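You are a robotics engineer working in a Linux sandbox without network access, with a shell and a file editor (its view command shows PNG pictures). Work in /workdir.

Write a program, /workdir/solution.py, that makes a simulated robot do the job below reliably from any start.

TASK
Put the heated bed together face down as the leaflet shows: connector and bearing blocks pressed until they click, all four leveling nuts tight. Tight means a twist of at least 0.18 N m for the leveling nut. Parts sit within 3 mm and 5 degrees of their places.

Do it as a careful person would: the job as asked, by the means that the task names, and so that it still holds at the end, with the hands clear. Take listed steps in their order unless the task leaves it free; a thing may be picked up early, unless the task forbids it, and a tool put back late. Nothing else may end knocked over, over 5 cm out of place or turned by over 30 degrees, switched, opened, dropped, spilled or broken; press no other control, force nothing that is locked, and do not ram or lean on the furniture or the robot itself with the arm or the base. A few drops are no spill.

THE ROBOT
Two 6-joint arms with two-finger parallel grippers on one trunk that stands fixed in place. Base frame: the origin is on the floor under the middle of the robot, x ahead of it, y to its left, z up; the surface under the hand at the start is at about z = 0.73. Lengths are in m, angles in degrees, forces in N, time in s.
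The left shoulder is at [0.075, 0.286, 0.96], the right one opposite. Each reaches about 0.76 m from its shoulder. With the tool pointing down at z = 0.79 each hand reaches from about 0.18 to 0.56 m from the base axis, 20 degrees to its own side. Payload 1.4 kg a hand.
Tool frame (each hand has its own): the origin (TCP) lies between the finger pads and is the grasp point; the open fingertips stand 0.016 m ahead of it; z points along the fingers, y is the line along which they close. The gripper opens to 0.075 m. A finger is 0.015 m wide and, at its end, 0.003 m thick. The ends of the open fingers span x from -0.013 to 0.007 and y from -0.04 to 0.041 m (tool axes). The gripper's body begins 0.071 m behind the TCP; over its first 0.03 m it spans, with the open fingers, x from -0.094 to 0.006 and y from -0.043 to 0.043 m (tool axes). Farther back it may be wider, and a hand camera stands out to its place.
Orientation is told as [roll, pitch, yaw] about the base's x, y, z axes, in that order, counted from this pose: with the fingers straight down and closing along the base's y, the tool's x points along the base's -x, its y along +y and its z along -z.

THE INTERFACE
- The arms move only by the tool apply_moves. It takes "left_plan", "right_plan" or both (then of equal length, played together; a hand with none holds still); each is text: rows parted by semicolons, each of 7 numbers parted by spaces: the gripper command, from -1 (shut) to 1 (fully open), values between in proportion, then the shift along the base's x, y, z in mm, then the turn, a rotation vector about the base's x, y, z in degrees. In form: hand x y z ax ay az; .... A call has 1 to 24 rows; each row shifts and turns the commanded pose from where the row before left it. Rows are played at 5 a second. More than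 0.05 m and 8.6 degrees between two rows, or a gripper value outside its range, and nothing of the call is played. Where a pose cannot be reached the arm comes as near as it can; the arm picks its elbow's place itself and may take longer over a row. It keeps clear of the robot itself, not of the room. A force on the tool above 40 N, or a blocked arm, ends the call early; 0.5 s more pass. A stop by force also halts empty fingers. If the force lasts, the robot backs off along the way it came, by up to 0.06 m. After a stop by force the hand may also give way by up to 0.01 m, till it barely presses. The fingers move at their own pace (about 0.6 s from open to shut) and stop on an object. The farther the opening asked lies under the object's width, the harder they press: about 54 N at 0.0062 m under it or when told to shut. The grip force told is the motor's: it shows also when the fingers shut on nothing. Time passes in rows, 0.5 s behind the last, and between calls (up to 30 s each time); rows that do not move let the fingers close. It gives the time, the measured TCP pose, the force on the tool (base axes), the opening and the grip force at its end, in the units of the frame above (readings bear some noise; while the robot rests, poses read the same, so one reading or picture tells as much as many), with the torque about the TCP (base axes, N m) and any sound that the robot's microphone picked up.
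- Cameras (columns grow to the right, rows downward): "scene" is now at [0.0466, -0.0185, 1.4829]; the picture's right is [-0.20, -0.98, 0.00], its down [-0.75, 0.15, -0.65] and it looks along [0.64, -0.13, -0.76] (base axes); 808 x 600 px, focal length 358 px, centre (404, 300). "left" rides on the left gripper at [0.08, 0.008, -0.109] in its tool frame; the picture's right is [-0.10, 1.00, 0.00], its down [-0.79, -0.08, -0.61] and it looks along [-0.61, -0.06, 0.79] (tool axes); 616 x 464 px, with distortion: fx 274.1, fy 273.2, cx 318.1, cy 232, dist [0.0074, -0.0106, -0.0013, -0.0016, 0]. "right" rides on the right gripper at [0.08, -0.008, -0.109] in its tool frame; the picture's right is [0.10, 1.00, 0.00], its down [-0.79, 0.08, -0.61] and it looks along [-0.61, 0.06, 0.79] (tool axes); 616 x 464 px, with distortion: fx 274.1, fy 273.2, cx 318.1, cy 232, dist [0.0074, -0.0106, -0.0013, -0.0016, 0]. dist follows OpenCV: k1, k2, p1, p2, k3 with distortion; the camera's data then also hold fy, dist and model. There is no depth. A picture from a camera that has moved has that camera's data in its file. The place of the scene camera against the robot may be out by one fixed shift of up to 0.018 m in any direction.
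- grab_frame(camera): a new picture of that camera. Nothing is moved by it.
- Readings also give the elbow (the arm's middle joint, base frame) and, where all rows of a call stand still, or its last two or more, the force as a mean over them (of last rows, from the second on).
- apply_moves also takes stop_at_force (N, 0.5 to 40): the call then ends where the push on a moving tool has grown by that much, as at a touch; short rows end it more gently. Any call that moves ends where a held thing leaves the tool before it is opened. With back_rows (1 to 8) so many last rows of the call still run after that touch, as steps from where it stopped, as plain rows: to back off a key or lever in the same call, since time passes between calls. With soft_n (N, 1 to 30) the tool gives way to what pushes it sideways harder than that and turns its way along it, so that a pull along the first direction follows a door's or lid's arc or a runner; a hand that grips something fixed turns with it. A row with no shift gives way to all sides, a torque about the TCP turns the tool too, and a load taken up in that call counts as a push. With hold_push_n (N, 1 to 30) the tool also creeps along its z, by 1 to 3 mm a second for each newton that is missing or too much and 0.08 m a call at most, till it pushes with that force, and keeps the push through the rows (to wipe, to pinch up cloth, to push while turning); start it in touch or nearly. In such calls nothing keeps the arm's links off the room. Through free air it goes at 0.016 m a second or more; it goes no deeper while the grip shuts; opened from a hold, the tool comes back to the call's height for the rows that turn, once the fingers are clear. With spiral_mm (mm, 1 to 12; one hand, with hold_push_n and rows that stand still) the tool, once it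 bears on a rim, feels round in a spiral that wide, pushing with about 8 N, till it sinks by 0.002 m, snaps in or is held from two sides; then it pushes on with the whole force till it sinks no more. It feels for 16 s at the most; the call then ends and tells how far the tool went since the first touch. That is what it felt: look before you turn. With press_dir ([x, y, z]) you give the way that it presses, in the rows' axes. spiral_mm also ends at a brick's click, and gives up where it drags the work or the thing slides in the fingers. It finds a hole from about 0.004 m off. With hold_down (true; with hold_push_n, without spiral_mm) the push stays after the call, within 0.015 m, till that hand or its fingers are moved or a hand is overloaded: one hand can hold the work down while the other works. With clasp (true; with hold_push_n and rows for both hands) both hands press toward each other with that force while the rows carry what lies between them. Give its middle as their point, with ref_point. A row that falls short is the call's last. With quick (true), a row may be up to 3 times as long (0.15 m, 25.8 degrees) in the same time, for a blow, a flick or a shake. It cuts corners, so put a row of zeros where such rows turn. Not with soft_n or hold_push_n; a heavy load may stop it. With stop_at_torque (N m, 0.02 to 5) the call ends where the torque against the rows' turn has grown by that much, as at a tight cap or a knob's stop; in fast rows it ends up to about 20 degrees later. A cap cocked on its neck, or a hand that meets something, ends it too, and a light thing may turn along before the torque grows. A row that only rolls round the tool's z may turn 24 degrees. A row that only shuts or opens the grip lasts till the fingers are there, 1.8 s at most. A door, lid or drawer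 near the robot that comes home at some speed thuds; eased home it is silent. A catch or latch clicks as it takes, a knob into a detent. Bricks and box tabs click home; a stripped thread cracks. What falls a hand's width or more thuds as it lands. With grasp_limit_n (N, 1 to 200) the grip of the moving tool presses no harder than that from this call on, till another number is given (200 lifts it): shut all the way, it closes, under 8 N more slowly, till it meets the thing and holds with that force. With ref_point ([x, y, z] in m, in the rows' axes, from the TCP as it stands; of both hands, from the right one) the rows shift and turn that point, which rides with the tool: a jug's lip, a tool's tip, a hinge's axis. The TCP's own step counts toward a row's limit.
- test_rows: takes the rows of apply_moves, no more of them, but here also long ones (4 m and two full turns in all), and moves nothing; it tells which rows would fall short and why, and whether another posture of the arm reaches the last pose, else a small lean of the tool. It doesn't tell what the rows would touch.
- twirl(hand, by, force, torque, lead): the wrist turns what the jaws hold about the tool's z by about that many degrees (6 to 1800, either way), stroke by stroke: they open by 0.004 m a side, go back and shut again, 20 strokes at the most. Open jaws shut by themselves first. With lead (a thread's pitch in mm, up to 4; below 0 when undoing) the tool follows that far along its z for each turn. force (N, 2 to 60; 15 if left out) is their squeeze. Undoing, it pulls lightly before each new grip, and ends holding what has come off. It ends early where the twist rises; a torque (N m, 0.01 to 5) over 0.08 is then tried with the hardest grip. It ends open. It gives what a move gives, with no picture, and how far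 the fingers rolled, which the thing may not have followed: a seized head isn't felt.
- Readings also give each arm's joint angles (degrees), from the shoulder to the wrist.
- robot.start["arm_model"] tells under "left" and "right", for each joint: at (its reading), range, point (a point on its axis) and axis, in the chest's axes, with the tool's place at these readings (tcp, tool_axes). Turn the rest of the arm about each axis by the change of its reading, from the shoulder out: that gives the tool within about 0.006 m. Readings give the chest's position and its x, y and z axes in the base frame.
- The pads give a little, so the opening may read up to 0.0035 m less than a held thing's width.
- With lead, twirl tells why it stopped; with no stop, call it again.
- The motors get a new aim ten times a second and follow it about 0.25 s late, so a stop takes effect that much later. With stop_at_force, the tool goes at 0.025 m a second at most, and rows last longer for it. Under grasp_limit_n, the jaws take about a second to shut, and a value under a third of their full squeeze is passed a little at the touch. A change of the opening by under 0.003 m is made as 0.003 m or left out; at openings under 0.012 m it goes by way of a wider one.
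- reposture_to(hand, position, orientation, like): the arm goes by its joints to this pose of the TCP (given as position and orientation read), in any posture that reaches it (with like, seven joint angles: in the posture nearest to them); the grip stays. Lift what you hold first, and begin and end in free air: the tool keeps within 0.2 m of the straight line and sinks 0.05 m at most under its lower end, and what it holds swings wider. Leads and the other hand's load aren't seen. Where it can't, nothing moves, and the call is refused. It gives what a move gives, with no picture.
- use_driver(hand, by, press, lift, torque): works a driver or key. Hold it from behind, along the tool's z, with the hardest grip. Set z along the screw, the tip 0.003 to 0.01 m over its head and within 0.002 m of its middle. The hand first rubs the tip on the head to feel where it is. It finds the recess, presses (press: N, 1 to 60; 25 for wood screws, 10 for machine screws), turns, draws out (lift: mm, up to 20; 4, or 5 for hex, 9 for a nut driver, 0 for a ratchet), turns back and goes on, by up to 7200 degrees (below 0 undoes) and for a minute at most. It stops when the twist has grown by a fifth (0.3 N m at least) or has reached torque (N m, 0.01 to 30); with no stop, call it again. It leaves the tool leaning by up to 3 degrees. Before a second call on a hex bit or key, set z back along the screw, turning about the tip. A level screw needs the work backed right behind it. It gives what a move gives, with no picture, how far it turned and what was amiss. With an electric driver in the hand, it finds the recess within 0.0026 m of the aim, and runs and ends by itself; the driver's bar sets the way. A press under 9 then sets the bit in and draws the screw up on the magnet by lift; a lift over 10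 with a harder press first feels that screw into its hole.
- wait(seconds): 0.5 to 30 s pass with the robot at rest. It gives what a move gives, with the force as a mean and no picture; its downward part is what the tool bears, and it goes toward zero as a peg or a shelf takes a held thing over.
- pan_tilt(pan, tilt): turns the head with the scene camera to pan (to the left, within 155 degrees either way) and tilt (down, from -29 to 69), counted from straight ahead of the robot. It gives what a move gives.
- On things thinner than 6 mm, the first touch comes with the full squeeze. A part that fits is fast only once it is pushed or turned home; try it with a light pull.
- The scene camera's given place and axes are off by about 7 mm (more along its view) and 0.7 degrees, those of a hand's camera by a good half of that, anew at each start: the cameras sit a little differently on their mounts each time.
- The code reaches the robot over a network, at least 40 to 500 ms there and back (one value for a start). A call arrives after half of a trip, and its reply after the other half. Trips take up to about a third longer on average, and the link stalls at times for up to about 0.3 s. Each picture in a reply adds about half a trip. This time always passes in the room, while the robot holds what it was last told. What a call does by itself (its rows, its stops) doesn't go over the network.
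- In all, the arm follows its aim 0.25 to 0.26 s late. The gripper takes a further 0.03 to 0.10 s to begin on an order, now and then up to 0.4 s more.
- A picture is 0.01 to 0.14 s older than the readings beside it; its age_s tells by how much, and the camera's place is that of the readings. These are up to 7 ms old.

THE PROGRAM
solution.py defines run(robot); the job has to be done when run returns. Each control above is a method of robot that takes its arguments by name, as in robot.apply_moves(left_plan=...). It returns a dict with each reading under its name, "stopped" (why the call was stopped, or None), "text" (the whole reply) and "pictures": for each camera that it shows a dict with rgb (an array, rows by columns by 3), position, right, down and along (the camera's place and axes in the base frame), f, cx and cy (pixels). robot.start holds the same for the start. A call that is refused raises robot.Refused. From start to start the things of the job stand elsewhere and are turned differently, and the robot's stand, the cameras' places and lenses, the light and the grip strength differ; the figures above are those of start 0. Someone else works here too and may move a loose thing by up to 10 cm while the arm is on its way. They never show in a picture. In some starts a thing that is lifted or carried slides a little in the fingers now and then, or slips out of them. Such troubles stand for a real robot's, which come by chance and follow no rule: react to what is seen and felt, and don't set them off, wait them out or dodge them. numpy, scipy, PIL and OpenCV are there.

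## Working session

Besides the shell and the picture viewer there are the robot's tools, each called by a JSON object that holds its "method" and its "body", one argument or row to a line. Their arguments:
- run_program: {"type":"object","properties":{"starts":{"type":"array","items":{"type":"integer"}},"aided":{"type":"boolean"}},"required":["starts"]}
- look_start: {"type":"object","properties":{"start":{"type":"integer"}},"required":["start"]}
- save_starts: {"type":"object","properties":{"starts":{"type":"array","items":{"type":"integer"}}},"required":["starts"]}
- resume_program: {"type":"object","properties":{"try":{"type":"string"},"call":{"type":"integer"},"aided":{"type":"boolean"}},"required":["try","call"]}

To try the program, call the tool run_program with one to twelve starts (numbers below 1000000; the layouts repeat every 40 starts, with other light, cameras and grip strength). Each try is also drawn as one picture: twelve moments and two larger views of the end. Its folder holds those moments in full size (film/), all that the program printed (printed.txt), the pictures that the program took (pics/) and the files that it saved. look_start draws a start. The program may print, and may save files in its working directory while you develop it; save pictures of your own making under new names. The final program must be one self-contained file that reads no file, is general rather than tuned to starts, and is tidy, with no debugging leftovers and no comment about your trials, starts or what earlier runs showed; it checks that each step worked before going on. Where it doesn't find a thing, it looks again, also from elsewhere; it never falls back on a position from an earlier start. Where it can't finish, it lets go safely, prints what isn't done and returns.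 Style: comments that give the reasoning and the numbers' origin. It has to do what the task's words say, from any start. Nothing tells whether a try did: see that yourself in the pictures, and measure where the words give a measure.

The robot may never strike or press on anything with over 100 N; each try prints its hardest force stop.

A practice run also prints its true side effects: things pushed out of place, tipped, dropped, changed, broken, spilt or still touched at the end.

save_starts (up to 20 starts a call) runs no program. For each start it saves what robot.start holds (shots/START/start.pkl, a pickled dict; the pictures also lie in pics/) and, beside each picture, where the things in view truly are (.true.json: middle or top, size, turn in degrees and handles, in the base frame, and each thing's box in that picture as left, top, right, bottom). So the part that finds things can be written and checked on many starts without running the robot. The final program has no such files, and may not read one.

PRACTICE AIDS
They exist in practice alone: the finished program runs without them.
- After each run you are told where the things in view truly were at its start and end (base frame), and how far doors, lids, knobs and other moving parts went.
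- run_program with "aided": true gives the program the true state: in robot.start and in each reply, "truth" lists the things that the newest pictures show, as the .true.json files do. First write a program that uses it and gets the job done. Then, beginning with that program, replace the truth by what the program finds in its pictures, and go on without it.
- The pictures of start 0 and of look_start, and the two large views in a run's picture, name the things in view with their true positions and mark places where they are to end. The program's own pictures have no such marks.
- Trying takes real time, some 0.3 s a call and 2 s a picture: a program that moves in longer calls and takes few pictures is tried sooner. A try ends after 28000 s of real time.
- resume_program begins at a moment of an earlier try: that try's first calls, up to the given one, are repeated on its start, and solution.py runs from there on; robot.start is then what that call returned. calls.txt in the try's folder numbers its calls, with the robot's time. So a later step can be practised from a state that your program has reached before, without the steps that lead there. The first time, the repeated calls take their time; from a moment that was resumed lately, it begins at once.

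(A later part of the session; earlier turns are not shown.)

```bash
cd /workdir && grep -n "" runs/037_start71/log.txt | sed -n '248,268p' | cut -c1-200; grep -n "" runs/037_start71/log.txt | sed -n '268,365p' | grep -v "   look" | cut -c1-180; grep -n "" runs/037_start75/log.txt | sed -n '150,172p' | cut -c1-200; grep -n "TEXT" runs/037_start7[15]/log.txt | grep -v "snap\|torque grew" | cut -c1-250
```

```text
248:SAVED c08_664 call 664 cpu 85.27
249:===== 1173.4 bearing block final cost 1.87 right from [ 479.8 -186.4  754.3] 0.0 to [428.2 100.2 768.8] 0.0 tilts 24.0 24.0 [-0.  -3.7 22.2] 26.0 [ 49.  61.  55.  41. -13. -35.]
250:  take bearing block 0.56 [-1.1  1.3 -0.  -0.   0.   0.2] 0 open 54.0 room 13.43 gap [  0.9   0.7 -23.2   0.   -0.    0.2] #668 TRUE-mine [ 1.2  2.5 -0.3] tilt 0 yaw 1
251:  take bearing block 0.5 [ 0.6 -0.8 -0.  -0.   0.   0.8] 0 open 54.0 room 13.43 gap [ 1.1 -0.7  0.8 -0.8 -0.2  1. ] #673 TRUE-mine [ 0.5  3.2 -0.3] tilt 0 yaw -0
252:  shut 25.3 26.0 31.2
253:   look 0.57 0  moved [ 0.8  0.1  0.  -0.   0.1  0.2] 0 #676 TRUE-mine [-0.2  4.5 -0.3] tilt 0 yaw 1
254:TEXT #678 1196.0 apply_moves ['stopped in row 9 (right hand): the held thing left the tool; the commanded pose is now the measured one']
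255:TROUBLE the right arm was stopped on its way: stopped in row 9 (right hand): the held thing left the tool; the commanded pose is now the measured one @ do do mount put_on travel travel 1196.0 asse
256:  in place? carriage 0.86 [-0.5 -0.   0.3  0.  -0.   0.3] 210 #688 TRUE-mine [-0.  -0.   0.2] tilt 0 yaw 0
257:  in place? bearing block 0.03 [-0.8 -0.4 -0.3 -0.7  2.1  0. ] 137 #690 TRUE-mine [-8.2 43.6 -0.6] tilt 0 yaw -1
258:  in place? bearing block 0.02 [-1.1 -0.1 -0.5 -0.   0.5 -1. ] 198 #692 TRUE-mine [-8.2 43.6 -0.6] tilt 0 yaw -1
259:spots bearing block [(0.81, 500, -88), (0.69, 418, 120)]
260:examine bearing block False 0.56 [500.  -87.5 752. ] [499.  -88.3 754.3] tilt 0.0 #709 TRUE-mine [0.4 0.3 0.7] tilt 90 yaw -64
261:spots leveling nut [(0.94, 588, -200), (0.93, 288, -53), (0.85, 318, -143), (0.8, 335, 55), (0.42, 325, -163), (0.38, 330, -318)]
262:SAVED c08_709 call 709 cpu 88.79
263:===== 1257.9 bearing block final cost 2.01 right from [499.  -88.3 754.3] 0.0 to [429.6  98.1 768.8] 0.0 tilts 24.0 24.0 [-3.7  0.  22.2] 32.0 [44. 65. 47. 50. 22. 55.]
264:  take bearing block 0.57 [-0.2 -0.6 -0.   0.   0.  -1. ] 68 open 60.0 room 13.0 gap [  0.6  -0.8 -24.4  -0.   -0.1  -0.8] #713 TRUE-mine [0.6 0.9 0.7] tilt 90 yaw -63
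265:  take bearing block 0.5 [-0.1  0.6  0.  -0.   0.  -0.3] 52 open 60.0 room 13.0 gap [-0.2  1.7  0.1  0.9  0.4 -0.1] #720 TRUE-mine [ 0.6 -0.   0.7] tilt 90 yaw -63
266:  shut 31.6 32.0 31.0
267:   look 0.51 55  moved [-0.4 -0.2  0.  -0.   0.   0.2] 0 #724 TRUE-mine [0.8 0.8 0.2] tilt 90 yaw -85
268:   look 0.56 195  moved [0. 0. 0. 0. 0. 0.] 1 #729 TRUE-mine [-0.3  0.5  0. ] tilt 91 yaw -1
271:  try 1303.5 looks 3 miss [-0.1 -0.2  0.   0.1 -0.3 -0.3] height 3.42
273:  at [ 4.7 -3.3  7.  -0.2 -1.4 -0.7] read [ 4.2 -3.6  6. ] [-2.6, -1.1, 4.5]
276:  try 1317.9 looks 2 miss [-0.3  0.1  0.   0.8  0.  -0.8] height 6.21
278:  at [ 3.7 -4.   7.   0.  -0.9 -1. ] read [ 3.7 -3.6  5.5] [-3.8, -2.6, 3.0]
282:  try 1353.3 looks 3 miss [-0.1  0.6  0.   1.4 -0.   0.7] height 1.41
284:  at [ 3.5 -2.9  7.1  0.9 -0.9  0.5] read [ 4.1 -1.3  4.9] [-3.5, -2.1, 3.2]
289:  try 1408.6 looks 4 miss [ 1.3  0.1  0.   0.8 -0.5  0.2] height 1.17
291:  at [ 5.3 -5.7  7.  -0.  -1.7 -0.1] read [ 5.4 -4.7  5.6] [-0.7, -0.7, 4.3]
295:  try 1440.9 looks 3 miss [-0.2 -0.2  0.   0.4 -1.   1. ] height 3.79
297:  at [ 2.2 -2.7  6.8  0.1 -1.3  0.4] read [ 2.6 -2.   6. ] [-1.7, -0.7, 3.5]
299:  try 1453.3 looks 1 miss [ 0.5  0.3  0.   0.7 -1.   0.4] height 1.75
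301:  at [ 5.1 -3.5  7.   0.3 -2.  -0.1] read [ 5.3 -4.   5.2] [0.9, 0.7, 5.3]
304:  try 1471.3 looks 2 miss [-0.   0.4  0.   1.  -0.6  0.2] height 2.45
306:  at [ 2.9 -1.7  6.9  0.4 -1.5 -0.5] read [ 3.2 -1.8  6.1] [-0.4, -0.3, 5.0]
309:  try 1492.2 looks 2 miss [ 0.4 -0.2  0.   1.  -0.3  0.7] height 6.17
311:  at [ 2.4 -8.   6.8 -0.3 -1.3  0.4] read [ 3.4 -6.9  5.2] [-3.9, -2.1, 2.9]
316:  try 1537.6 looks 4 miss [-0.   0.2  0.  -0.6 -0.5 -0.3] height 2.32
318:  at [ 6.8 -2.   7.1 -0.9 -1.7 -1. ] read [ 5.4 -2.5  6. ] [-2.8, -2.5, 2.5]
321:  try 1562.5 looks 2 miss [-0.1  0.2  0.  -1.7  0.3  0. ] height 3.27
323:  at [ 0.6  1.2  6.9 -1.1 -0.4 -0.7] read [0.5 1.2 5.4] [0.1, 0.4, 6.1]
326:  try 1582.6 looks 2 miss [ 0.4  0.   0.  -1.7 -0.5 -0.3] height 2.93
328:  at [ 3.1  0.7  7.4 -1.3 -1.3 -1. ] read [3.  1.4 6. ] [-4.8, -3.7, 3.0]
329:TROUBLE the bearing block does not go on @ do do mount put_on fit_block start_on 1592.5 assemble do
331:  set [-1.3 -0.5 -0.2 -0.  -0.  -0.3]
332:examine bearing block False 0.5 [497.7 -88.8 754.1] [497.5 -88.5 754.6] tilt 90.0 #938 TRUE-mine [-0.7 -0.1  0.4] tilt 90 yaw 24
333:  in place? carriage 0.85 [-0.2  0.3  0.2  0.2  0.   0.4] 208 #946 TRUE-mine [0.  0.  0.2] tilt 0 yaw 0
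334:spots bearing block [(0.78, 500, -88), (0.15, 433, 172)]
335:spots leveling nut [(0.92, 288, -53), (0.92, 588, -203), (0.88, 318, -143), (0.82, 335, 52), (0.46, 368, 137), (0.42, 545, 572)]
336:SAVED c08_959 call 959 cpu 117.88
337:===== 1665.2 bearing block  cost 7.95 right from [497.5 -88.5 754.6] 90.0 to [ 372.  -197.9  754.6] 90.0 tilts 12.0 12.0 [-5.9  0.  12.8] 32.0 [ 15.  31. 119.  24. -10. -72.]
338:  take bearing block 0.61 [ 0.  -0.2 -0.   0.   0.   0.4] 67 open 60.0 room 12.25 gap [ -0.6   5.  -28.4   0.2  -0.2   0.9] #963 TRUE-mine [-0.3  0.2  0.4] tilt 90 yaw 27
339:  take bearing block 0.59 [ 0.6  0.4 -0.  -0.   0.  -1. ] 53 open 60.0 room 12.25 gap [-0.3 -0.4 -0.6 -0.6  0.2 -0.7] #966 TRUE-mine [-0.9  0.1  0.4] tilt 90 yaw 82
340:  shut 31.5 32.0 31.3
343:  set [-1.8 -0.4 -0.3 -0.1  0.4 -0.6]
344:examine bearing block False 0.59 [ 376.3 -209.1  754.2] [ 377.  -208.6  754.6] tilt 90.0 #982 TRUE-mine [-1.5  0.1  0.4] tilt 90 yaw -28
345:===== 1705.4 bearing block  cost 5.41 right from [ 377.  -208.6  754.6] 90.0 to [370.4 -48.4 742. ] 0.0 tilts 36.0 54.0 [-7.3  0.  19.3] 32.0 [ 43.  33. 146. -55.  -8.  -6.]
346:  take bearing block 0.6 [-1.7 -0.3  0.  -0.  -0.  -0.5] 0 open 60.0 room 12.48 gap [  2.2  -0.4 -25.8   0.1  -0.2  -1. ] #986 TRUE-mine [0.3 0.5 0.4] tilt 90 yaw -27
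347:  take bearing block 0.66 [ 0.   0.4  0.   0.  -0.   0.3] 0 open 60.0 room 12.48 gap [-0.3  0.8 -0.2  0.8  0.5 -0.7] #990 TRUE-mine [0.3 0.1 0.4] tilt 90 yaw -24
348:  shut 31.5 32.0 30.9
351:  set [-1.8 -2.1 -0.7 -0.3  0.8  0.6]
352:examine bearing block False 0.57 [368.8 -50.5 753.6] [367.5 -50.8 754.3] tilt 0.0 #1008 TRUE-mine [-0.8 -0.5 -0.3] tilt 0 yaw -0
353:===== 1654.6 bearing block final cost 1.09 left from [367.5 -50.8 754.3] 0.0 to [430.   97.2 768.8] 0.0 tilts 12.0 12.0 [-0.  -1.9 22.8] 26.0 [-28.  41.  93.  35.   7.  41.]
354:  take bearing block 0.56 [1.6 0.5 0.  0.  0.  0.1] 43 open 54.0 room 13.31 gap [  3.2   0.1 -21.6  -0.2  -0.8   0.2] #1013 TRUE-mine [-2.4 -0.8 -0.3] tilt 0 yaw -1
355:  take bearing block 0.59 [-0.2 -0.2  0.   0.   0.  -0.1] 41 open 54.0 room 13.31 gap [-1.9 -1.5  0.8 -0.2  0.7 -0.3] #1017 TRUE-mine [-2.1 -0.7 -0.3] tilt 0 yaw -1
356:  shut 25.5 26.0 30.8
362:  try 1810.0 looks 4 miss [ 0.5  0.7  0.   0.4 -0.5 -0.1] height 2.18
364:  at [-0.4  0.1  0.6  0.6  0.2  0.1] read [-0.3  0.8 -0.1] [-0.3, 0.2, 3.9]
365:   depth fix [ 0.2  0.  -0.2]
150:  in place? short spacer 0.81 [ 0.2  0.6  1.3 -1.6 -3.3  0. ] 133 #389 TRUE-mine [ 1.1 -0.4 -0.3] tilt 0 yaw 0
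151:SAVED c03_389 call 389 cpu 46.41
152:===== 715.8 tall spacer final cost 3.0 left from [322.6 167.3 739. ] 0.0 to [484.3  -7.3 748.8] 0.0 tilts 12.0 12.0 [-2.4  0.  23.2] 16.0 [-36.  70.  42.  56.  -1.  -2.]
153:  take tall spacer 0.91 [-0.3  0.7  0.  -0.  -0.   0. ] 112 open 44.0 room 2.84 gap [ -0.6   1.2 -65.1   0.   -0.3   0.2] #393 TRUE-mine [ 1.1  0.7 -0. ] tilt 0 yaw -0
154:  take tall spacer 0.73 [ 0.6 -0.8  0.   0.   0.  -0. ] 80 open 44.0 room 2.84 gap [ 1.5 -0.6  0.5 -2.2 -3.9 -0.2] #416 TRUE-mine [ 0.9  1.4 -0. ] tilt 0 yaw -0
155:  shut 13.3 16.0 33.9
156:   look 0.48 89  moved [ 0. -0.  0.  0.  0.  0.] 0 #420 TRUE-mine [ 0.7  0.2 -0.1] tilt 1 yaw -0
157:TROUBLE the left hand does not reach [ 0.5 -0.   0.8] @ do do mount put_on travel reach 761.0 assemble do
158:   look 0.49 111  moved [0. 0. 0. 0. 0. 0.] 1 #425 TRUE-mine [0.6 0.5 0.1] tilt 4 yaw -0
159:  set [ 1.7 -0.2 -0.7  0.3  0.3  0.1]
160:examine tall spacer False 0.89 [324.4 167.  738.3] [324.5 168.  739. ] tilt 0.0 #434 TRUE-mine [ 1.3  0.5 -0. ] tilt 0 yaw -0
161:  in place? strain relief 0.72 [-0.2  0.5 -0.  -0.5  0.3 -0.7] 87 #442 TRUE-mine [-0.1 -0.6 -0.3] tilt 0 yaw -1
162:  in place? short spacer 0.8 [ 0.6 -0.1  0.7  1.1 -3.5 -0. ] 95 #444 TRUE-mine [ 1.1 -0.4 -0.3] tilt 0 yaw 0
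163:spots tall spacer [(0.85, 325, 167), (0.78, 363, 385), (0.76, 340, 215), (0.49, 425, 530), (0.34, 470, 550)]
164:spots carriage [(0.86, 550, 265)]
165:spots bearing block [(0.74, 550, -68), (0.65, 503, -263)]
166:spots leveling nut [(0.96, 360, -175), (0.96, 450, -165), (0.92, 305, -15), (0.91, 618, -5), (0.46, 640, -8), (0.44, 545, 530)]
167:SAVED c03_457 call 457 cpu 49.21
168:===== 824.9 tall spacer final cost 3.09 right from [324.5 168.  739. ] 0.0 to [484.9  -8.1 748.8] 0.0 tilts 0.0 0.0 [ 0.  0. 18.] 16.0 [ 40.  65.  54.  59.   1. 100.]
169:  take tall spacer 0.92 [ 0.8  0.3  0.  -0.  -0.  -0. ] 49 open 30.0 room 4.8 gap [ -2.4  -2.6 -28.7  -1.1   0.5   0.6] #462 TRUE-mine [ 0.9  0.4 -0. ] tilt 0 yaw 0
170:  take tall spacer 0.59 [-0.6 -1.4 -0.  -0.   0.   0. ] 37 open 30.0 room 4.8 gap [-0.4 -0.7  1.1 -0.4  0.1 -0.2] #498 TRUE-mine [ 0.4 -0.2 -0. ] tilt 0 yaw 0
171:  shut 13.0 16.0 31.1
172:   look 0.3 38  moved [ 0.7  0.4 -0.   0.  -0.   0. ] 0 #502 TRUE-mine [1.8 1.1 0.1] tilt 0 yaw 0
runs/037_start71/log.txt:150:TEXT #423 795.9 apply_moves ['stopped in row 3 (left hand): the force on the tool passed its limit at 40 N (the readings are from after the stop); the commanded pose is now the measured one']
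runs/037_start71/log.txt:254:TEXT #678 1196.0 apply_moves ['stopped in row 9 (right hand): the held thing left the tool; the commanded pose is now the measured one']
runs/037_start75/log.txt:90:TEXT #294 576.0 apply_moves ['stopped in row 5 (left hand): the force on the tool passed its limit at 40 N (the readings are from after the stop); the commanded pose is now the measured one']
```

```bash
cd /workdir && grep -n "" runs/037_start63/log.txt | sed -n '262,307p' | cut -c1-180; grep -n "" runs/037_start71/log.txt | sed -n '140,152p' | cut -c1-160;  grep -n "" runs/037_start75/log.txt | sed -n '80,92p' | cut -c1-160
```

```text
262:   look 0.7 107 S moved [0. 0. 0. 0. 0. 0.] 0 #708 TRUE-mine [-2.2 -1.4  2.8] tilt 1 yaw -0
263:  at [ 0.7  0.6  4.2 -0.1  1.  -0.9] read [0.6 0.4 3.2] [-1.9, -0.5, 4.5]
264:   look 0.7 88  moved [0. 0. 0. 0. 0. 0.] 1 #710 TRUE-mine [-2.5 -1.4  2.1] tilt 2 yaw -0
265:   look 0.73 91  moved [0. 0. 0. 0. 0. 0.] 0 #713 TRUE-mine [-1.9 -0.8  1.9] tilt 1 yaw 0
266:  try 1248.2 looks 2 miss [ 0.1 -0.   0.   0.4  1.4 -0.1] height 5.03
267:   look 0.61 108 S moved [0. 0. 0. 0. 0. 0.] 0 #717 TRUE-mine [-1.9 -1.3  2.6] tilt 2 yaw 0
268:  at [-3.   1.1  4.3  0.4  2.1 -1. ] read [-2.8  1.   3.6] [-3.7, -0.5, 4.1]
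269:   depth fix [ 1.7  0.8 -2. ]
270:  press 10 True [-0.3, 1.7, 10.7] [ 0.   0.3 -0.1  0.1 -0.2  0.1] []
271:  press 16 True [2.2, 0.7, 17.2] [ 0.1  0.4 -0.   0.  -0.6  0.1] []
272:  press 22 True [1.4, 0.2, 22.0] [ 0.2  0.6  0.2  0.1 -0.8  0.1] []
273:  press 28 True [0.4, 1.3, 26.4] [ 0.   1.   0.3  0.1 -0.8  0.1] []
274:TEXT #722 1266.0 apply_moves ['stopped in row 3 (right hand): the arm was blocked; the commanded pose is now the measured one']
275:  press 34 False [-1.3, 0.9, 8.1] [ 0.1  0.1 -0.   0.1 -0.7  0.1] []
276:TEXT #723 1267.9 apply_moves ['stopped in row 6 (right hand): the arm was blocked; the commanded pose is now the measured one']
277:  press 41 False [-0.9, 0.6, 9.4] [ 0.   0.6 -0.4  0.5 -0.7  0.2] []
278:   look 0.64 112 S moved [0. 0. 0. 0. 0. 0.] 1 #724 TRUE-mine [-3.4 -2.3  4.6] tilt 2 yaw -0
279:  at [-1.3  1.2  2.3 -0.4  2.4 -0.8] read [-3.  -1.  -1.7] [-0.9, 0.6, 9.4]
280:  loosened 31.2 113 #727 TRUE-mine [-9.7 -3.5  2.4] tilt 20 yaw 0
281:  press 10 True [0.5, 0.7, 14.9] [-0.   0.4 -0.  -0.  -0.2  0. ] []
282:  press 16 True [-1.3, -0.2, 20.6] [ 0.   0.8 -0.4  0.3 -0.2 -0. ] []
283:  press 22 True [-0.6, 0.4, 26.4] [ 0.   1.2 -0.4  0.5 -0.2  0. ] []
284:  press 28 True [0.8, 0.0, 31.2] [ 0.1  1.9 -0.4  0.5 -0.3 -0. ] []
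285:TEXT #732 1279.4 apply_moves ['stopped in row 3 (right hand): the arm was blocked; the commanded pose is now the measured one']
286:  press 34 False [-0.6, -0.9, 6.8] [ 0.1  0.5 -0.7  0.7 -0.1  0. ] []
287:TEXT #733 1281.2 apply_moves ['stopped in row 6 (right hand): the arm was blocked; the commanded pose is now the measured one']
288:  press 41 False [-0.6, 1.2, 8.3] [ 0.1  0.9 -0.6  0.8 -0.1  0. ] []
289:   look 0.65 106  moved [ 0.   0.3 -8.9 -0.  -0.  -0. ] 7 #736 TRUE-mine [-10.2  -2.7  11.9] tilt 19 yaw -0
290:   look 0.49 118  moved [ 0.1  0.4  0.4  0.   0.  -0.1] 0 #740 TRUE-mine [-10.1  -4.   11.1] tilt 21 yaw -1
291:   look 0.45 109  moved [0. 0. 0. 0. 0. 0.] 0 #745 TRUE-mine [-10.2  -3.5  10.8] tilt 20 yaw -0
292:   look 0.46 113  moved [0. 0. 0. 0. 0. 0.] 0 #748 TRUE-mine [-10.6  -4.3  10.9] tilt 20 yaw 0
293:  try 1299.6 looks 4 miss [ 0.4  0.7  0.   0.9 -0.  -0.1] height 2.05
294:   look 0.61 115 S moved [0. 0. 0. 0. 0. 0.] 0 #750 TRUE-mine [-10.   -3.9  11.4] tilt 19 yaw 0
295:  at [-3.4  2.2 -3.5  0.7  1.4 -0. ] read [-3.3  2.  -3.7] [0.0, 0.1, -0.1]
296:   depth fix [ 1.8  0.9 -2.4]
297:  press 10 True [1.3, 1.6, 11.8] [-0.   0.6  0.3 -0.4 -0.3  0. ] []
298:  press 16 True [1.1, 0.6, 15.3] [ 0.1  0.8  0.3 -0.4 -0.6  0. ] []
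299:  press 22 True [2.0, 1.4, 20.6] [ 0.1  1.   0.4 -0.4 -0.6  0.1] []
300:  press 28 True [1.9, 2.3, 26.6] [ 0.1  1.2  0.6 -0.4 -0.6  0.1] []
301:  press 34 True [4.0, 2.2, 30.1] [ 0.1  1.9  0.6 -0.4 -0.7  0.1] []
302:TEXT #756 1311.3 apply_moves ['stopped in row 3 (right hand): the arm was blocked; the commanded pose is now the measured one']
303:  press 41 False [-1.1, 0.7, 8.3] [ 0.1  0.6  0.4 -0.3 -0.6 -0. ] []
304:   look 0.69 121 S moved [ 0.   0.1  1.1 -0.   0.   0. ] 1 #757 TRUE-mine [-11.3  -5.4  13.1] tilt 18 yaw -0
305:  at [-3.1  2.4 -9.2  0.3  1.9  0.1] read [ -4.3   1.  -11.4] [-1.1, 0.7, 8.3]
306:  loosened 31.6 124 #760 TRUE-mine [-14.7  -4.5   1.4] tilt 15 yaw 0
307:  press 10 True [-0.3, 0.7, 13.8] [-0.   0.4  0.  -0.  -0.1 -0. ] []
140:  try 766.3 looks 2 miss [ 0.3 -0.2  0.   0.  -0.5 -0.9] height 2.39
141:   look 0.65 91 S moved [0. 0. 0. 0. 0. 0.] 0 #406 TRUE-mine [-0.1  0.7  0.5] tilt 0 yaw -0
142:  at [-0.2 -0.4 22.7 -0.  -0.  -0.9] read [-0.7 -0.1 21.3] [-0.1, 0.0, 1.0]
143:   depth fix [ 0.1 -0.1 -0.1]
144:   look 0.61 74 S moved [0. 0. 0. 0. 0. 0.] 1 #408 TRUE-mine [-0.2  0.7 -0.2] tilt 0 yaw -0
145:  at [-0.  -0.4 10.4 -0.  -0.2 -0.9] read [-0.5 -0.1  9. ] [-0.3, 0.4, 1.7]
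146:  in place? tall spacer 0.83 [-0.6  0.9  1.3 -0.3 -1.3 -0. ] 93 #412 TRUE-mine [-0.5  0.5  0.2] tilt 0 yaw -0
147:SAVED c05_412 call 412 cpu 53.4
148:===== 776.9 tall spacer final cost 3.36 left from [327.1 435.1 739. ] 0.0 to [363.1 163.4 748.8] 0.0 tilts 18.0 18.0 [-3.6  0.  22.9] 16.0 [-25.  24. 128.  
149:  take tall spacer 0.81 [ 0.  -0.1  0.   0.   0.   0. ] 32 open 44.0 room 1.0 gap [  1.5   0.6 -16.2   0.2  -0.3   0. ] #416 TRUE-mine [ 0.1  0.3 -0. ] tilt
150:TEXT #423 795.9 apply_moves ['stopped in row 3 (left hand): the force on the tool passed its limit at 40 N (the readings are from after the stop); the comma
151:  take tall spacer 0.79 [ 0.8 -0.1  0.   0.   0.   0. ] 0 open 44.0 room 1.0 gap [-1.8 -1.4 -3.2 -0.1 -0.   0.2] #424 TRUE-mine [-0.7  0.4 -0. ] tilt 0 yaw 
152:  shut 13.4 16.0 31.1
80:  at [ 2.8 -2.4  7.8 -4.7 -9.6  0. ] read [ 2.8 -2.4  7.5] [-2.7, 1.0, 2.2]
81:   look 0.37 91 S moved [0. 0. 0. 0. 0. 0.] 0 #284 TRUE-mine [-1.7  0.   0.5] tilt 10 yaw -1
82:  at [ 1.   0.   6.9 -3.8 -9.2 -1.1] read [0.2 0.9 5.9] [2.0, -1.3, 4.0]
83:   look 0.36 84 S moved [0. 0. 0. 0. 0. 0.] 0 #286 TRUE-mine [-1.7  0.   0.7] tilt 10 yaw -0
84:  at [ 1.   0.   6.6 -3.8 -9.2 -1.2] read [-1.8  2.1  4.9] [3.7, -2.2, 5.9]
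85:   look 0.35 84 S moved [0. 0. 0. 0. 0. 0.] 0 #288 TRUE-mine [-1.7  0.1  0.3] tilt 10 yaw -1
86:  at [ 1.  -0.1  6.  -3.9 -9.2 -1. ] read [-2.5  2.3  3.3] [2.6, -1.9, 8.2]
87:   look 0.36 84 S moved [0. 0. 0. 0. 0. 0.] 7 #289 TRUE-mine [-1.7  0.1  0.4] tilt 10 yaw -1
88:  at [ 1.  -0.1  6.  -3.9 -9.2 -0.9] read [-2.5  2.3  3.3] [2.6, -1.9, 8.2]
89:   look 0.44 88  moved [0. 0. 0. 0. 0. 0.] 7 #291 TRUE-mine [-1.2  0.8 -0. ] tilt 9 yaw -0
90:TEXT #294 576.0 apply_moves ['stopped in row 5 (left hand): the force on the tool passed its limit at 40 N (the readings are from after the stop); the comman
91:   look 0.47 84  moved [0. 0. 0. 0. 0. 0.] 0 #295 TRUE-mine [-1.5  1.   0.7] tilt 10 yaw 1
92:   look 0.59 85  moved [0. 0. 0. 0. 0. 0.] 0 #301 TRUE-mine [-1.5  1.   0.7] tilt 10 yaw 0
```

```bash
cd /workdir && grep -n "" runs/037_start63/log.txt | sed -n '240,263p' | cut -c1-180; cat src/20_arm.py
```

```text
240:TEXT #658 1160.6 apply_moves ['heard: snap']
241:  press 16 True [-1.2, 1.8, 18.8] [ 0.1  0.4  0.4 -0.5 -0.3  0. ] ['snap']
242:SAVED c08_661 call 661 cpu 77.95
243:===== 1165.5 bearing block final cost 1.21 right from [324.8  -4.5 742.3] 0.0 to [ 490.2 -147.2  768.8] 0.0 tilts 12.0 12.0 [-1.9  0.  22.8] 32.0 [20. 48. 81. 38.  2. -3.]
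244:  take bearing block 0.43 [-0.1 -0.2 -0.  -0.  -0.  -1.1] 0 open 60.0 room 12.66 gap [  0.1   0.6 -25.1  -0.2  -0.2  -0.8] #665 TRUE-mine [ 1.2 -1.3 -0.3] tilt 0 yaw 1
245:  take bearing block 0.4 [ 0.8  0.1 -0.  -0.  -0.  -2.1] 0 open 60.0 room 12.66 gap [ 1.   0.9  1.  -0.2 -0.4 -1.9] #668 TRUE-mine [ 0.4 -1.4 -0.3] tilt 0 yaw 3
246:  shut 31.6 32.0 30.3
247:   look 0.48 0  moved [ 0.8 -0.8 -0.  -0.   0.   0.2] 0 #671 TRUE-mine [ 0.  -2.5  0.7] tilt 1 yaw -0
248:   look 0.79 130  moved [ 0.  -0.  -1.8  0.  -0.1 -0. ] 1 #677 TRUE-mine [-2.6 -1.1  2.6] tilt 0 yaw 0
249:   look 0.77 99  moved [0. 0. 0. 0. 0. 0.] 0 #681 TRUE-mine [-2.2 -1.4  2.1] tilt 1 yaw -0
250:   look 0.76 105  moved [0. 0. 0. 0. 0. 0.] 0 #683 TRUE-mine [-2.9 -1.1  2.2] tilt 0 yaw 0
251:  try 1197.3 looks 3 miss [ 0.3  0.   0.  -0.4 -0.1 -0.2] height 2.73
252:   look 0.7 97 S moved [0. 0. 0. 0. 0. 0.] 0 #687 TRUE-mine [-2.5 -1.1  1.8] tilt 0 yaw 0
253:  at [ 0.1  0.6  4.1 -0.2  0.1 -1. ] read [-0.4  0.7  2.8] [-4.2, -0.1, 4.6]
254:   look 0.73 99  moved [0. 0. 0. 0. 0. 0.] 1 #689 TRUE-mine [-2.7 -0.7  1.8] tilt 1 yaw -0
255:   look 0.71 92  moved [0. 0. 0. 0. 0. 0.] 0 #695 TRUE-mine [-2.5 -1.2  2.4] tilt 0 yaw -0
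256:  try 1217.2 looks 2 miss [0.  0.4 0.  0.2 0.3 0.1] height 2.5
257:   look 0.68 103 S moved [0. 0. 0. 0. 0. 0.] 0 #699 TRUE-mine [-2.  -1.7  2.7] tilt 1 yaw -0
258:  at [-0.3  1.3  4.2 -0.1  0.7 -0.8] read [-0.6  0.9  3.6] [-0.8, -0.2, 5.5]
259:   look 0.71 93  moved [0. 0. 0. 0. 0. 0.] 1 #701 TRUE-mine [-2.1 -1.2  2. ] tilt 1 yaw 1
260:   look 0.72 96  moved [0. 0. 0. 0. 0. 0.] 0 #704 TRUE-mine [-2.8 -0.4  2.2] tilt 1 yaw 0
261:  try 1232.8 looks 2 miss [ 0.1 -0.   0.   0.2  0.8 -0.1] height 2.74
262:   look 0.7 107 S moved [0. 0. 0. 0. 0. 0.] 0 #708 TRUE-mine [-2.2 -1.4  2.8] tilt 1 yaw -0
263:  at [ 0.7  0.6  4.2 -0.1  1.  -0.9] read [0.6 0.4 3.2] [-1.9, -0.5, 4.5]


# ---------------------------------------------------------------------------
# The arm. Sizes and ranges are those of robot.start["arm_model"]. The six joints
# are: swing, shoulder, elbow, wrist pitch, wrist side and roll.
# ---------------------------------------------------------------------------

SIDES = ("left", "right")
ARM_BASE = {"left": np.array([0.06, 0.3, 0.96]), "right": np.array([0.06, -0.3, 0.96])}
SHOULDER_OUT, UPPER_ARM, WRIST_LINK = 0.02, 0.264, 0.074
FOREARM, ELBOW_BEND = math.hypot(0.245, 0.06), math.atan2(0.06, 0.245)
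WRIST_TO_TCP = np.array([0.044, 0.0, 0.1663])
POINTING_DOWN = np.diag([-1.0, 1.0, -1.0])
# The ranges less some 5 degrees, which commands need to overcome friction; the elbow
# also keeps 18 degrees from being straight, where a pose no longer tells the joints.
JOINT_LOW, JOINT_HIGH = rad([-140, -80, 32, -82, -82, -113]), rad([140, 112, 165, 82, 82, 113])
LINK_MASSES = (1.47, 0.98, 0.47, 0.4, 0.75)  # kg, typical of such an arm; only their ratios matter
RESERVE = rad([3, 3, 12, 4, 4, 4])  # how far corrections may go beyond the ranges that are planned with
FULL_OPENING = 75 * MM


def chain(side, q):
    """The tool's pose, and each joint's axis and a point on it."""
    swing = rot_z(q[0])
    shoulder = ARM_BASE[side] + swing[:, 0] * SHOULDER_OUT
    elbow = shoulder + (swing @ rot_y(q[1]))[:, 2] * UPPER_ARM
    pitch = elbow + (swing @ rot_y(q[1] + q[2] - ELBOW_BEND))[:, 2] * FOREARM
    pitched = swing @ rot_y(q[1] + q[2] + q[3] - np.pi)
    wrist = pitch - pitched[:, 2] * WRIST_LINK
    leaned = pitched @ rot_x(q[4])
    R = leaned @ rot_z(q[5]) @ POINTING_DOWN
    axes = np.array([UP, swing[:, 1], swing[:, 1], swing[:, 1], pitched[:, 0], leaned[:, 2]])
    return pose(R, wrist + R @ WRIST_TO_TCP), axes, np.array([ARM_BASE[side], shoulder, elbow, pitch, wrist, wrist])


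def jacobian(side, q):
    T, axes, points = chain(side, q)
    return np.vstack([np.cross(axes, T[:3, 3] - points).T, axes.T])


def joints_for(side, T):
    """The joints that give a pose, or each of an array of poses, elbow up; not numbers where it is too far away."""
    x, y, z = (T[..., :3, 3] - T[..., :3, :3] @ WRIST_TO_TCP - ARM_BASE[side]).T
    swing, R = np.arctan2(y, x), (T[..., :3, :3] @ POINTING_DOWN).T
    ahead, across = np.cos(swing) * R[:, 0] + np.sin(swing) * R[:, 1], np.cos(swing) * R[:, 1] - np.sin(swing) * R[:, 0]
    pitch, lean = np.arctan2(ahead[2], R[2, 2]), -np.arcsin(np.clip(across[2], -1, 1))
    r, z = np.hypot(x, y) - SHOULDER_OUT + WRIST_LINK * np.sin(pitch), z + WRIST_LINK * np.cos(pitch)
    c = (r * r + z * z - UPPER_ARM ** 2 - FOREARM ** 2) / (2 * UPPER_ARM * FOREARM)
    bend = np.arccos(np.where(np.abs(c) <= 1, c, np.nan))
    shoulder = np.arctan2(r, z) - np.arctan2(FOREARM * np.sin(bend), UPPER_ARM + FOREARM * c)
    elbow = bend + ELBOW_BEND
    return np.array([swing, shoulder, elbow, pitch + np.pi - shoulder - elbow, lean, np.arctan2(*across[:2])]).T


def weight_torques(side, q):
    """The torque that the arm's own weight puts on each joint."""
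    T, axes, points = chain(side, q)
    centres = [*(points[1:4] + points[2:5]) / 2, points[4], points[4] + T[:3, :3] @ (0.01, 0, 0.07)]
    torques = np.zeros(6)
    for last, (mass, centre) in enumerate(zip(LINK_MASSES, centres), 2):
        arm = centre - points[:last]
        torques[:last] += 9.81 * mass * (arm[:, 0] * axes[:last, 1] - arm[:, 1] * axes[:last, 0])
    return torques


def read_tool(side, reply):
    roll, pitch, yaw = rad(reply[side + "_orientation"])
    return pose(rot_z(yaw) @ rot_y(pitch) @ rot_x(roll) @ POINTING_DOWN, reply[side + "_position"])


def heard(reply):
    return re.findall("snap|click|pop", " ".join(re.findall("heard:.*", reply["text"])))


def read_joints(side, reply):
    """Joints and pose are both told rounded (0.1 degree, 0.1 mm); together they tell the joints finer."""
    j, sign = rad(reply[side + "_joint angles"]), 1 if side == "right" else -1
    q = np.array([sign * j[0], j[1], j[3], j[4], -sign * (j[5] - np.pi / 2), -sign * j[6]])
    weight = np.array([rad(0.04) / (0.1 * MM)] * 3 + [0.8] * 3)
    J, gap = jacobian(side, q) * weight[:, None], difference(read_tool(side, reply), chain(side, q)[0]) * weight
    return q + np.linalg.solve(J.T @ J + np.eye(6), J.T @ gap)


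# The links are not quite where the motors tell. What is unknown about that, as one vector for each arm:
OFFSET, SAG, PLAY, STAND, MOUNT = (slice(i, i + 6) for i in range(0, 30, 6))
ARM_GUESS = np.concatenate([np.zeros(6),                                # each joint's zero
                            rad([0, 0.04, 0.04, 0.28, 0.8, 0]),         # its sag for 1 N m
                            rad([0.18, 0.07, 0.02, 0.02, 0.08, 0.03]),  # half its play
                            rad([0, 0, 0, 0, -0.8, 0]),                 # how the robot stands
                            np.zeros(6)])                               # how the camera sits
ARM_DOUBT = np.concatenate([rad([0.8, 0.8, 0.8, 2.5, 2.5, 2.5]),
                            rad([1e-4, 0.02, 0.03, 0.1, 0.3, 1e-4]),
                            rad([0.08, 0.05, 0.04, 0.04, 0.06, 0.04]),
                            [5 * MM, 5 * MM, 10 * MM], rad([0.4, 0.6, 1e-3]),
                            [3 * MM, 3 * MM, 6 * MM], rad([0.4, 0.4, 0.4])])

# Dry friction, per joint: by LAG a moving joint trails its command when it comes to rest. A joint at
# rest does not follow small commands at all, but a pulse of one row moves it by
# PULSE_GAIN * (height - PULSE_FLOOR), give or take PULSE_SCATTER. That allows steps of half a mm.
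LAG = rad([0.25, 1.3, 0.9, 0.8, 0.5, 0.6])
STIFFNESS = np.array([80, 80, 80, 10, 10, 10])  # N m for each radian between command and joint
PULSE_FLOOR = rad([0.8, 2.45, 1.6, 1.1, 0.9, 1.0])
PULSE_GAIN = np.array([0.4, 0.55, 0.5, 0.36, 0.32, 0.33])
PULSE_SCATTER = rad([0.1, 0.11, 0.25, 0.09, 0.04, 0.08])


def quietest_step(J, miss):
    """The step against this miss by those joints that promise the least error: each one that is moved adds its
    scatter, and a small lean of the tool is a good price for a quiet wrist joint doing a big one's work."""
    levers, best = (J * J).sum(0), (np.inf, None)
    for used in (list(c) for n in range(1, 6) for c in itertools.combinations((0, 2, 3, 4, 5), n)):
        step = np.zeros(6)
        step[used] = np.linalg.solve(J[:, used].T @ J[:, used] + np.diag(0.02 * levers[used]), J[:, used].T @ miss)
        error = ((miss - J @ step) ** 2).sum() + (levers * (PULSE_SCATTER ** 2 + 0.04 * step ** 2))[used].sum()
        best = min(best, (error, step), key=lambda b: b[0])
    return best[1]


class Arm:
    """One arm: its readings, its command, and what is known about where it truly is."""

    def __init__(self, robot, side, sounds):
        self.robot, self.side, self.sounds, self.errors = robot, side, sounds, ARM_GUESS.copy()
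        self.reply = robot.start
        self.q, self.slack = read_joints(side, robot.start), np.zeros(6)
        self.command, self.grip = read_tool(side, robot.start), 1.0
        self.mount = inverse(self.command) @ View(robot.start["pictures"][side]).pose
        # Each for turning back and forth, as they differ; both are learnt on the way.
        self.lag, self.floor = np.array([LAG, LAG]), np.array([PULSE_FLOOR, PULSE_FLOOR])
        self.calibrated, self.adrift = False, False
        self.obstacles = []  # what is too tall to pass over, each with the inverse of its pose

    def reading(self, name):
        return self.reply[f"{self.side}_{name}"]

    @property
    def opening(self):
        return self.reading("opening")

    def state(self, q=None):
        """All that the true pose depends on besides the errors."""
        q = self.q if q is None else q
        return q, weight_torques(self.side, q), self.slack

    def stand(self, errors):
        return moved(pose(p=ARM_BASE[self.side]), errors[STAND]) @ pose(p=-ARM_BASE[self.side])

    def tool(self, state=None, errors=None):
        """Where the tool truly is."""
        q, torques, slack = state or self.state()
        e = self.errors if errors is None else errors
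        return self.stand(e) @ chain(self.side, q + e[OFFSET] + e[SAG] * torques - e[PLAY] * slack)[0]

    def camera(self, state=None, errors=None):
        e = self.errors if errors is None else errors
        return self.tool(state, e) @ self.mount @ moved(np.eye(4), e[MOUNT])

    def joints(self, T):
        """The readings at which the tool is truly at T, sag and play aside. T may be an array of poses."""
        return joints_for(self.side, inverse(self.stand(self.errors)) @ T) - self.errors[OFFSET]

    def solve(self, T, spare=0.0):
        """The readings at which the tool is truly at T, play aside; None if that is out of reach."""
        q = self.joints(T)
        if not ((q > JOINT_LOW + spare) & (q < JOINT_HIGH - spare)).all():
            return None
        return q - self.errors[SAG] * weight_torques(self.side, q)

    def reach(self, T):
        q = self.solve(T, -RESERVE)
        if q is None:
            raise Trouble(f"the {self.side} hand does not reach {T[:3, 3].round(2)}")
        return q

    def note(self, reply, way=()):
        """Takes a reply in. way: the joints passed, which tell on which side of its play each joint ends."""
        q = read_joints(self.side, reply)
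        play = np.maximum(self.errors[PLAY], rad(0.01))
        for step in np.diff([self.q, *way, q], axis=0):
            self.slack = np.clip(self.slack + step / play, -1, 1)
        self.q, self.reply = q, reply
        self.sounds += heard(reply)

    def play(self, commands, way=(), **options):
        """Plays joint commands as rows. True if all ran; else the command is set anew where the arm is."""
        rows = []
        for q in commands:
            T = chain(self.side, q)[0]
            step = difference(T, self.command)
            parts = int(max(norm(step[:3]) / 0.049, norm(step[3:]) / rad(8.5))) + 1
            rows += [np.r_[self.grip, step[:3] / MM / parts, deg(step[3:]) / parts]] * parts
            self.command = T
        for first in range(0, len(rows), 24):
            plan = ";".join(" ".join(f"{v:.5f}" for v in row) for row in rows[first:first + 24])
            reply = self.robot.apply_moves(**{self.side + "_plan": plan}, **options)
            self.note(reply, way if first + 24 >= len(rows) and not reply["stopped"] else ())
            if reply["stopped"]:
                self.command, self.adrift = read_tool(self.side, reply), True
                return False
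        return True

    def anchor(self, q):
        """Rows are steps from the robot's own command, which it shifts after a stop or a row that fell short.
        Only reposture_to sets it outright; where that is refused, things stay as they are. For free air."""
        T, self.adrift = chain(self.side, q)[0], False
        R = T[:3, :3] @ POINTING_DOWN
        angles = deg([math.atan2(R[2, 1], R[2, 2]), -math.asin(R[2, 0]), heading(R)])
        with contextlib.suppress(self.robot.Refused):
            self.note(self.robot.reposture_to(hand=self.side, position=T[:3, 3].tolist(), orientation=angles.tolist(),
                                              like=self.reading("joint angles")))
            self.command = T
        P('anchor', self.side, self.reply['time'], deg(self.q - q), file='pulses')  #D

    def trailing(self, lead):
        """By how much the joints trail when they move forth (1) or back (-1)."""
        return lead * np.where(lead > 0, self.lag[1], self.lag[0])

    def glide(self, way, free=False, **options):
        """Runs through these joints, one a row. The commands lead by the lag, so that the arm keeps to the way.
        free: nothing is touched, so what the joints fall short by tells their lag."""
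        way = np.array([*way, way[-1]])
        lead, run, commands = np.zeros(6), np.zeros(6), []
        for step, q in zip(np.diff([self.q, *way], axis=0), way):
            lead, run = np.clip(lead + step / rad(0.25), -1, 1), np.where(run * step < 0, 0, run) + step
            commands.append(q + self.trailing(lead))
        done = self.play(commands, way[:-3], **options)
        short = (way[-1] - self.q) * np.sign(run)
        if done and free and not self.adrift and np.abs(short).max() < rad(1.5):
            learnt = (run > 0).astype(int), np.arange(6)
            self.lag[learnt] = np.clip(self.lag[learnt] + 0.3 * short * (np.abs(run) > rad(1.5)), 0, 2.5 * LAG)
        P('glide', self.side, done, free, deg(short), deg(run), file='glides')  #D
        return done

    def pulse(self, step):
        """Moves the joints by about that step (2 degrees at most) and leaves the motors without strain."""
        start, slack, up, active = self.q, self.slack, (step > 0).astype(int), step != 0
        floor = self.floor[up, np.arange(6)]
        if not self.play([start, start + np.sign(step) * floor + step / PULSE_GAIN, start]):
            return False
        P('  did', (100 * deg(self.q - start)).round(), file='pulses')  #D
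        if (np.abs(self.q - start) * ~active).max() > rad(0.3):  # joints creep if the robot's command has shifted
            self.anchor(self.q)
            return True
        self.slack = np.where(active, self.slack, slack)  # what the other joints' readings did is noise
        # Friction differs with posture and load, so the floor is set right by what came of the pulse.
        done = (self.q - start) * np.sign(step)
        short = np.where(done < rad(0.03), np.maximum(np.abs(step), rad(0.15)), np.abs(step) - done) / PULSE_GAIN
        trust = 0.4 / (1 + np.abs(step) / rad(0.5))
        self.floor[up, np.arange(6)] = np.clip(floor + active * trust * short, 0.4 * PULSE_FLOOR, 3 * PULSE_FLOOR)
        return True

    def levers(self, point):
        """How each joint moves a point given in the tool's axes."""
        J = jacobian(self.side, self.q)
        J[:3] += np.cross(J[3:].T, self.tool()[:3, :3] @ point).T
        return J

    def gap(self, T, point):
        """The motion from where the tool is to T, as that of a point given in the tool's axes."""
        return difference(T @ pose(p=point), self.tool() @ pose(p=point))

    def aim(self, T, point, within, heights, pulses=8):
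        """Pulses the tool to a place between these heights over T, from which the shoulder alone brings it to T.
        A single joint's way is the only one that friction cannot bend. within: the allowed miss across, in
        lean and in turn. Pulses cannot take a lean out; they are only kept from adding much to it."""
        scale = np.array(within)[[0, 0, 0, 1, 1, 2]]
        for _ in range(pulses):
            J, gap = self.levers(point), self.gap(T, point)
            lowered = (np.eye(6) - np.outer(J[:, 1], np.eye(6)[2]) / J[2, 1]) / scale[:, None]
            miss, step = lowered @ gap, np.zeros(6)
            # Long pulses stray, also downwards, so they are made higher up.
            low, high = np.add(heights, np.clip(0.7 * (norm(miss[:2]) * scale[0] - 3 * MM), 0, 8 * MM))
            if max(norm(miss[:2]), abs(miss[5])) > 1 and -gap[2] > low - 2.5 * MM:
                miss[3:5] /= max(1.0, norm(miss[3:5]))
                step = quietest_step(lowered @ J, miss)
                step += np.maximum(self.errors[PLAY], 0) * (np.sign(step) - self.slack) * (step != 0)
            height = J[2] @ step - gap[2]
            if not low < height < high:
                step[1] = ((low + high) / 2 - height) / J[2, 1]
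            P('aim', _, mmdeg(lowered @ gap * scale), 'h', -gap[2] * 1e3, 'step', (100 * deg(step)).round(), file='pulses')  #D
            if not step.any() or not self.pulse(step * min(1.0, rad(2) / np.abs(step).max())):
                return

    def lower(self, depth, point):
        """Lets the shoulder alone take the point down by that much, 4 mm a row, or press with 0.4 N for each mm
        left. On a short way one row goes further, to break the joint loose. Gives the last command."""
        shoulder, turn = np.eye(6)[1], -depth / self.levers(point)[2, 1]
        start, n = self.q + shoulder * self.lag[1, 1], int(abs(depth) / (4 * MM)) + 1
        self.play([start + shoulder * t for t in (*np.arange(1, n) * turn / n, max(turn, LAG[1]), turn, turn)])
        return start + shoulder * turn

    def wobble(self, command, size, twist):
        """The soft wrist joints strain round in a circle about the command, twice. A part that bears on the
        flank of a round tip slides downhill more easily than uphill, so this works it onto the peg."""
        turns = np.arange(12) * np.pi / 3
        sway = np.c_[np.zeros((12, 3)), np.cos(turns), np.sin(turns), np.sin(turns / 2)]
        swaying = command + sway * (LAG + (0, 0, 0, size, 0.7 * size, twist))
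        self.play([*swaying, command + np.eye(6)[5] * LAG[5], command])

    def spring(self, force, point):
        """How far each joint's command has to be ahead for its spring to bear its share of a force at the point."""
        return force @ self.levers(point)[:3] / STIFFNESS

    def strain(self, force, point):
        """The same for a joint at rest, whose friction has to be overcome as well."""
        ahead = self.spring(force, point)
        return ahead + self.trailing(np.clip(ahead / LAG, -1, 1))

    def set_opening(self, opening, squeeze=None):
        """Works the fingers while the arm stands still; four rows, as they take 0.6 s and may begin late."""
        self.grip = float(np.clip(2 * opening / FULL_OPENING - 1, -1, 1))
        self.play([self.q] * 4, **({"grasp_limit_n": squeeze} if squeeze else {}))
```

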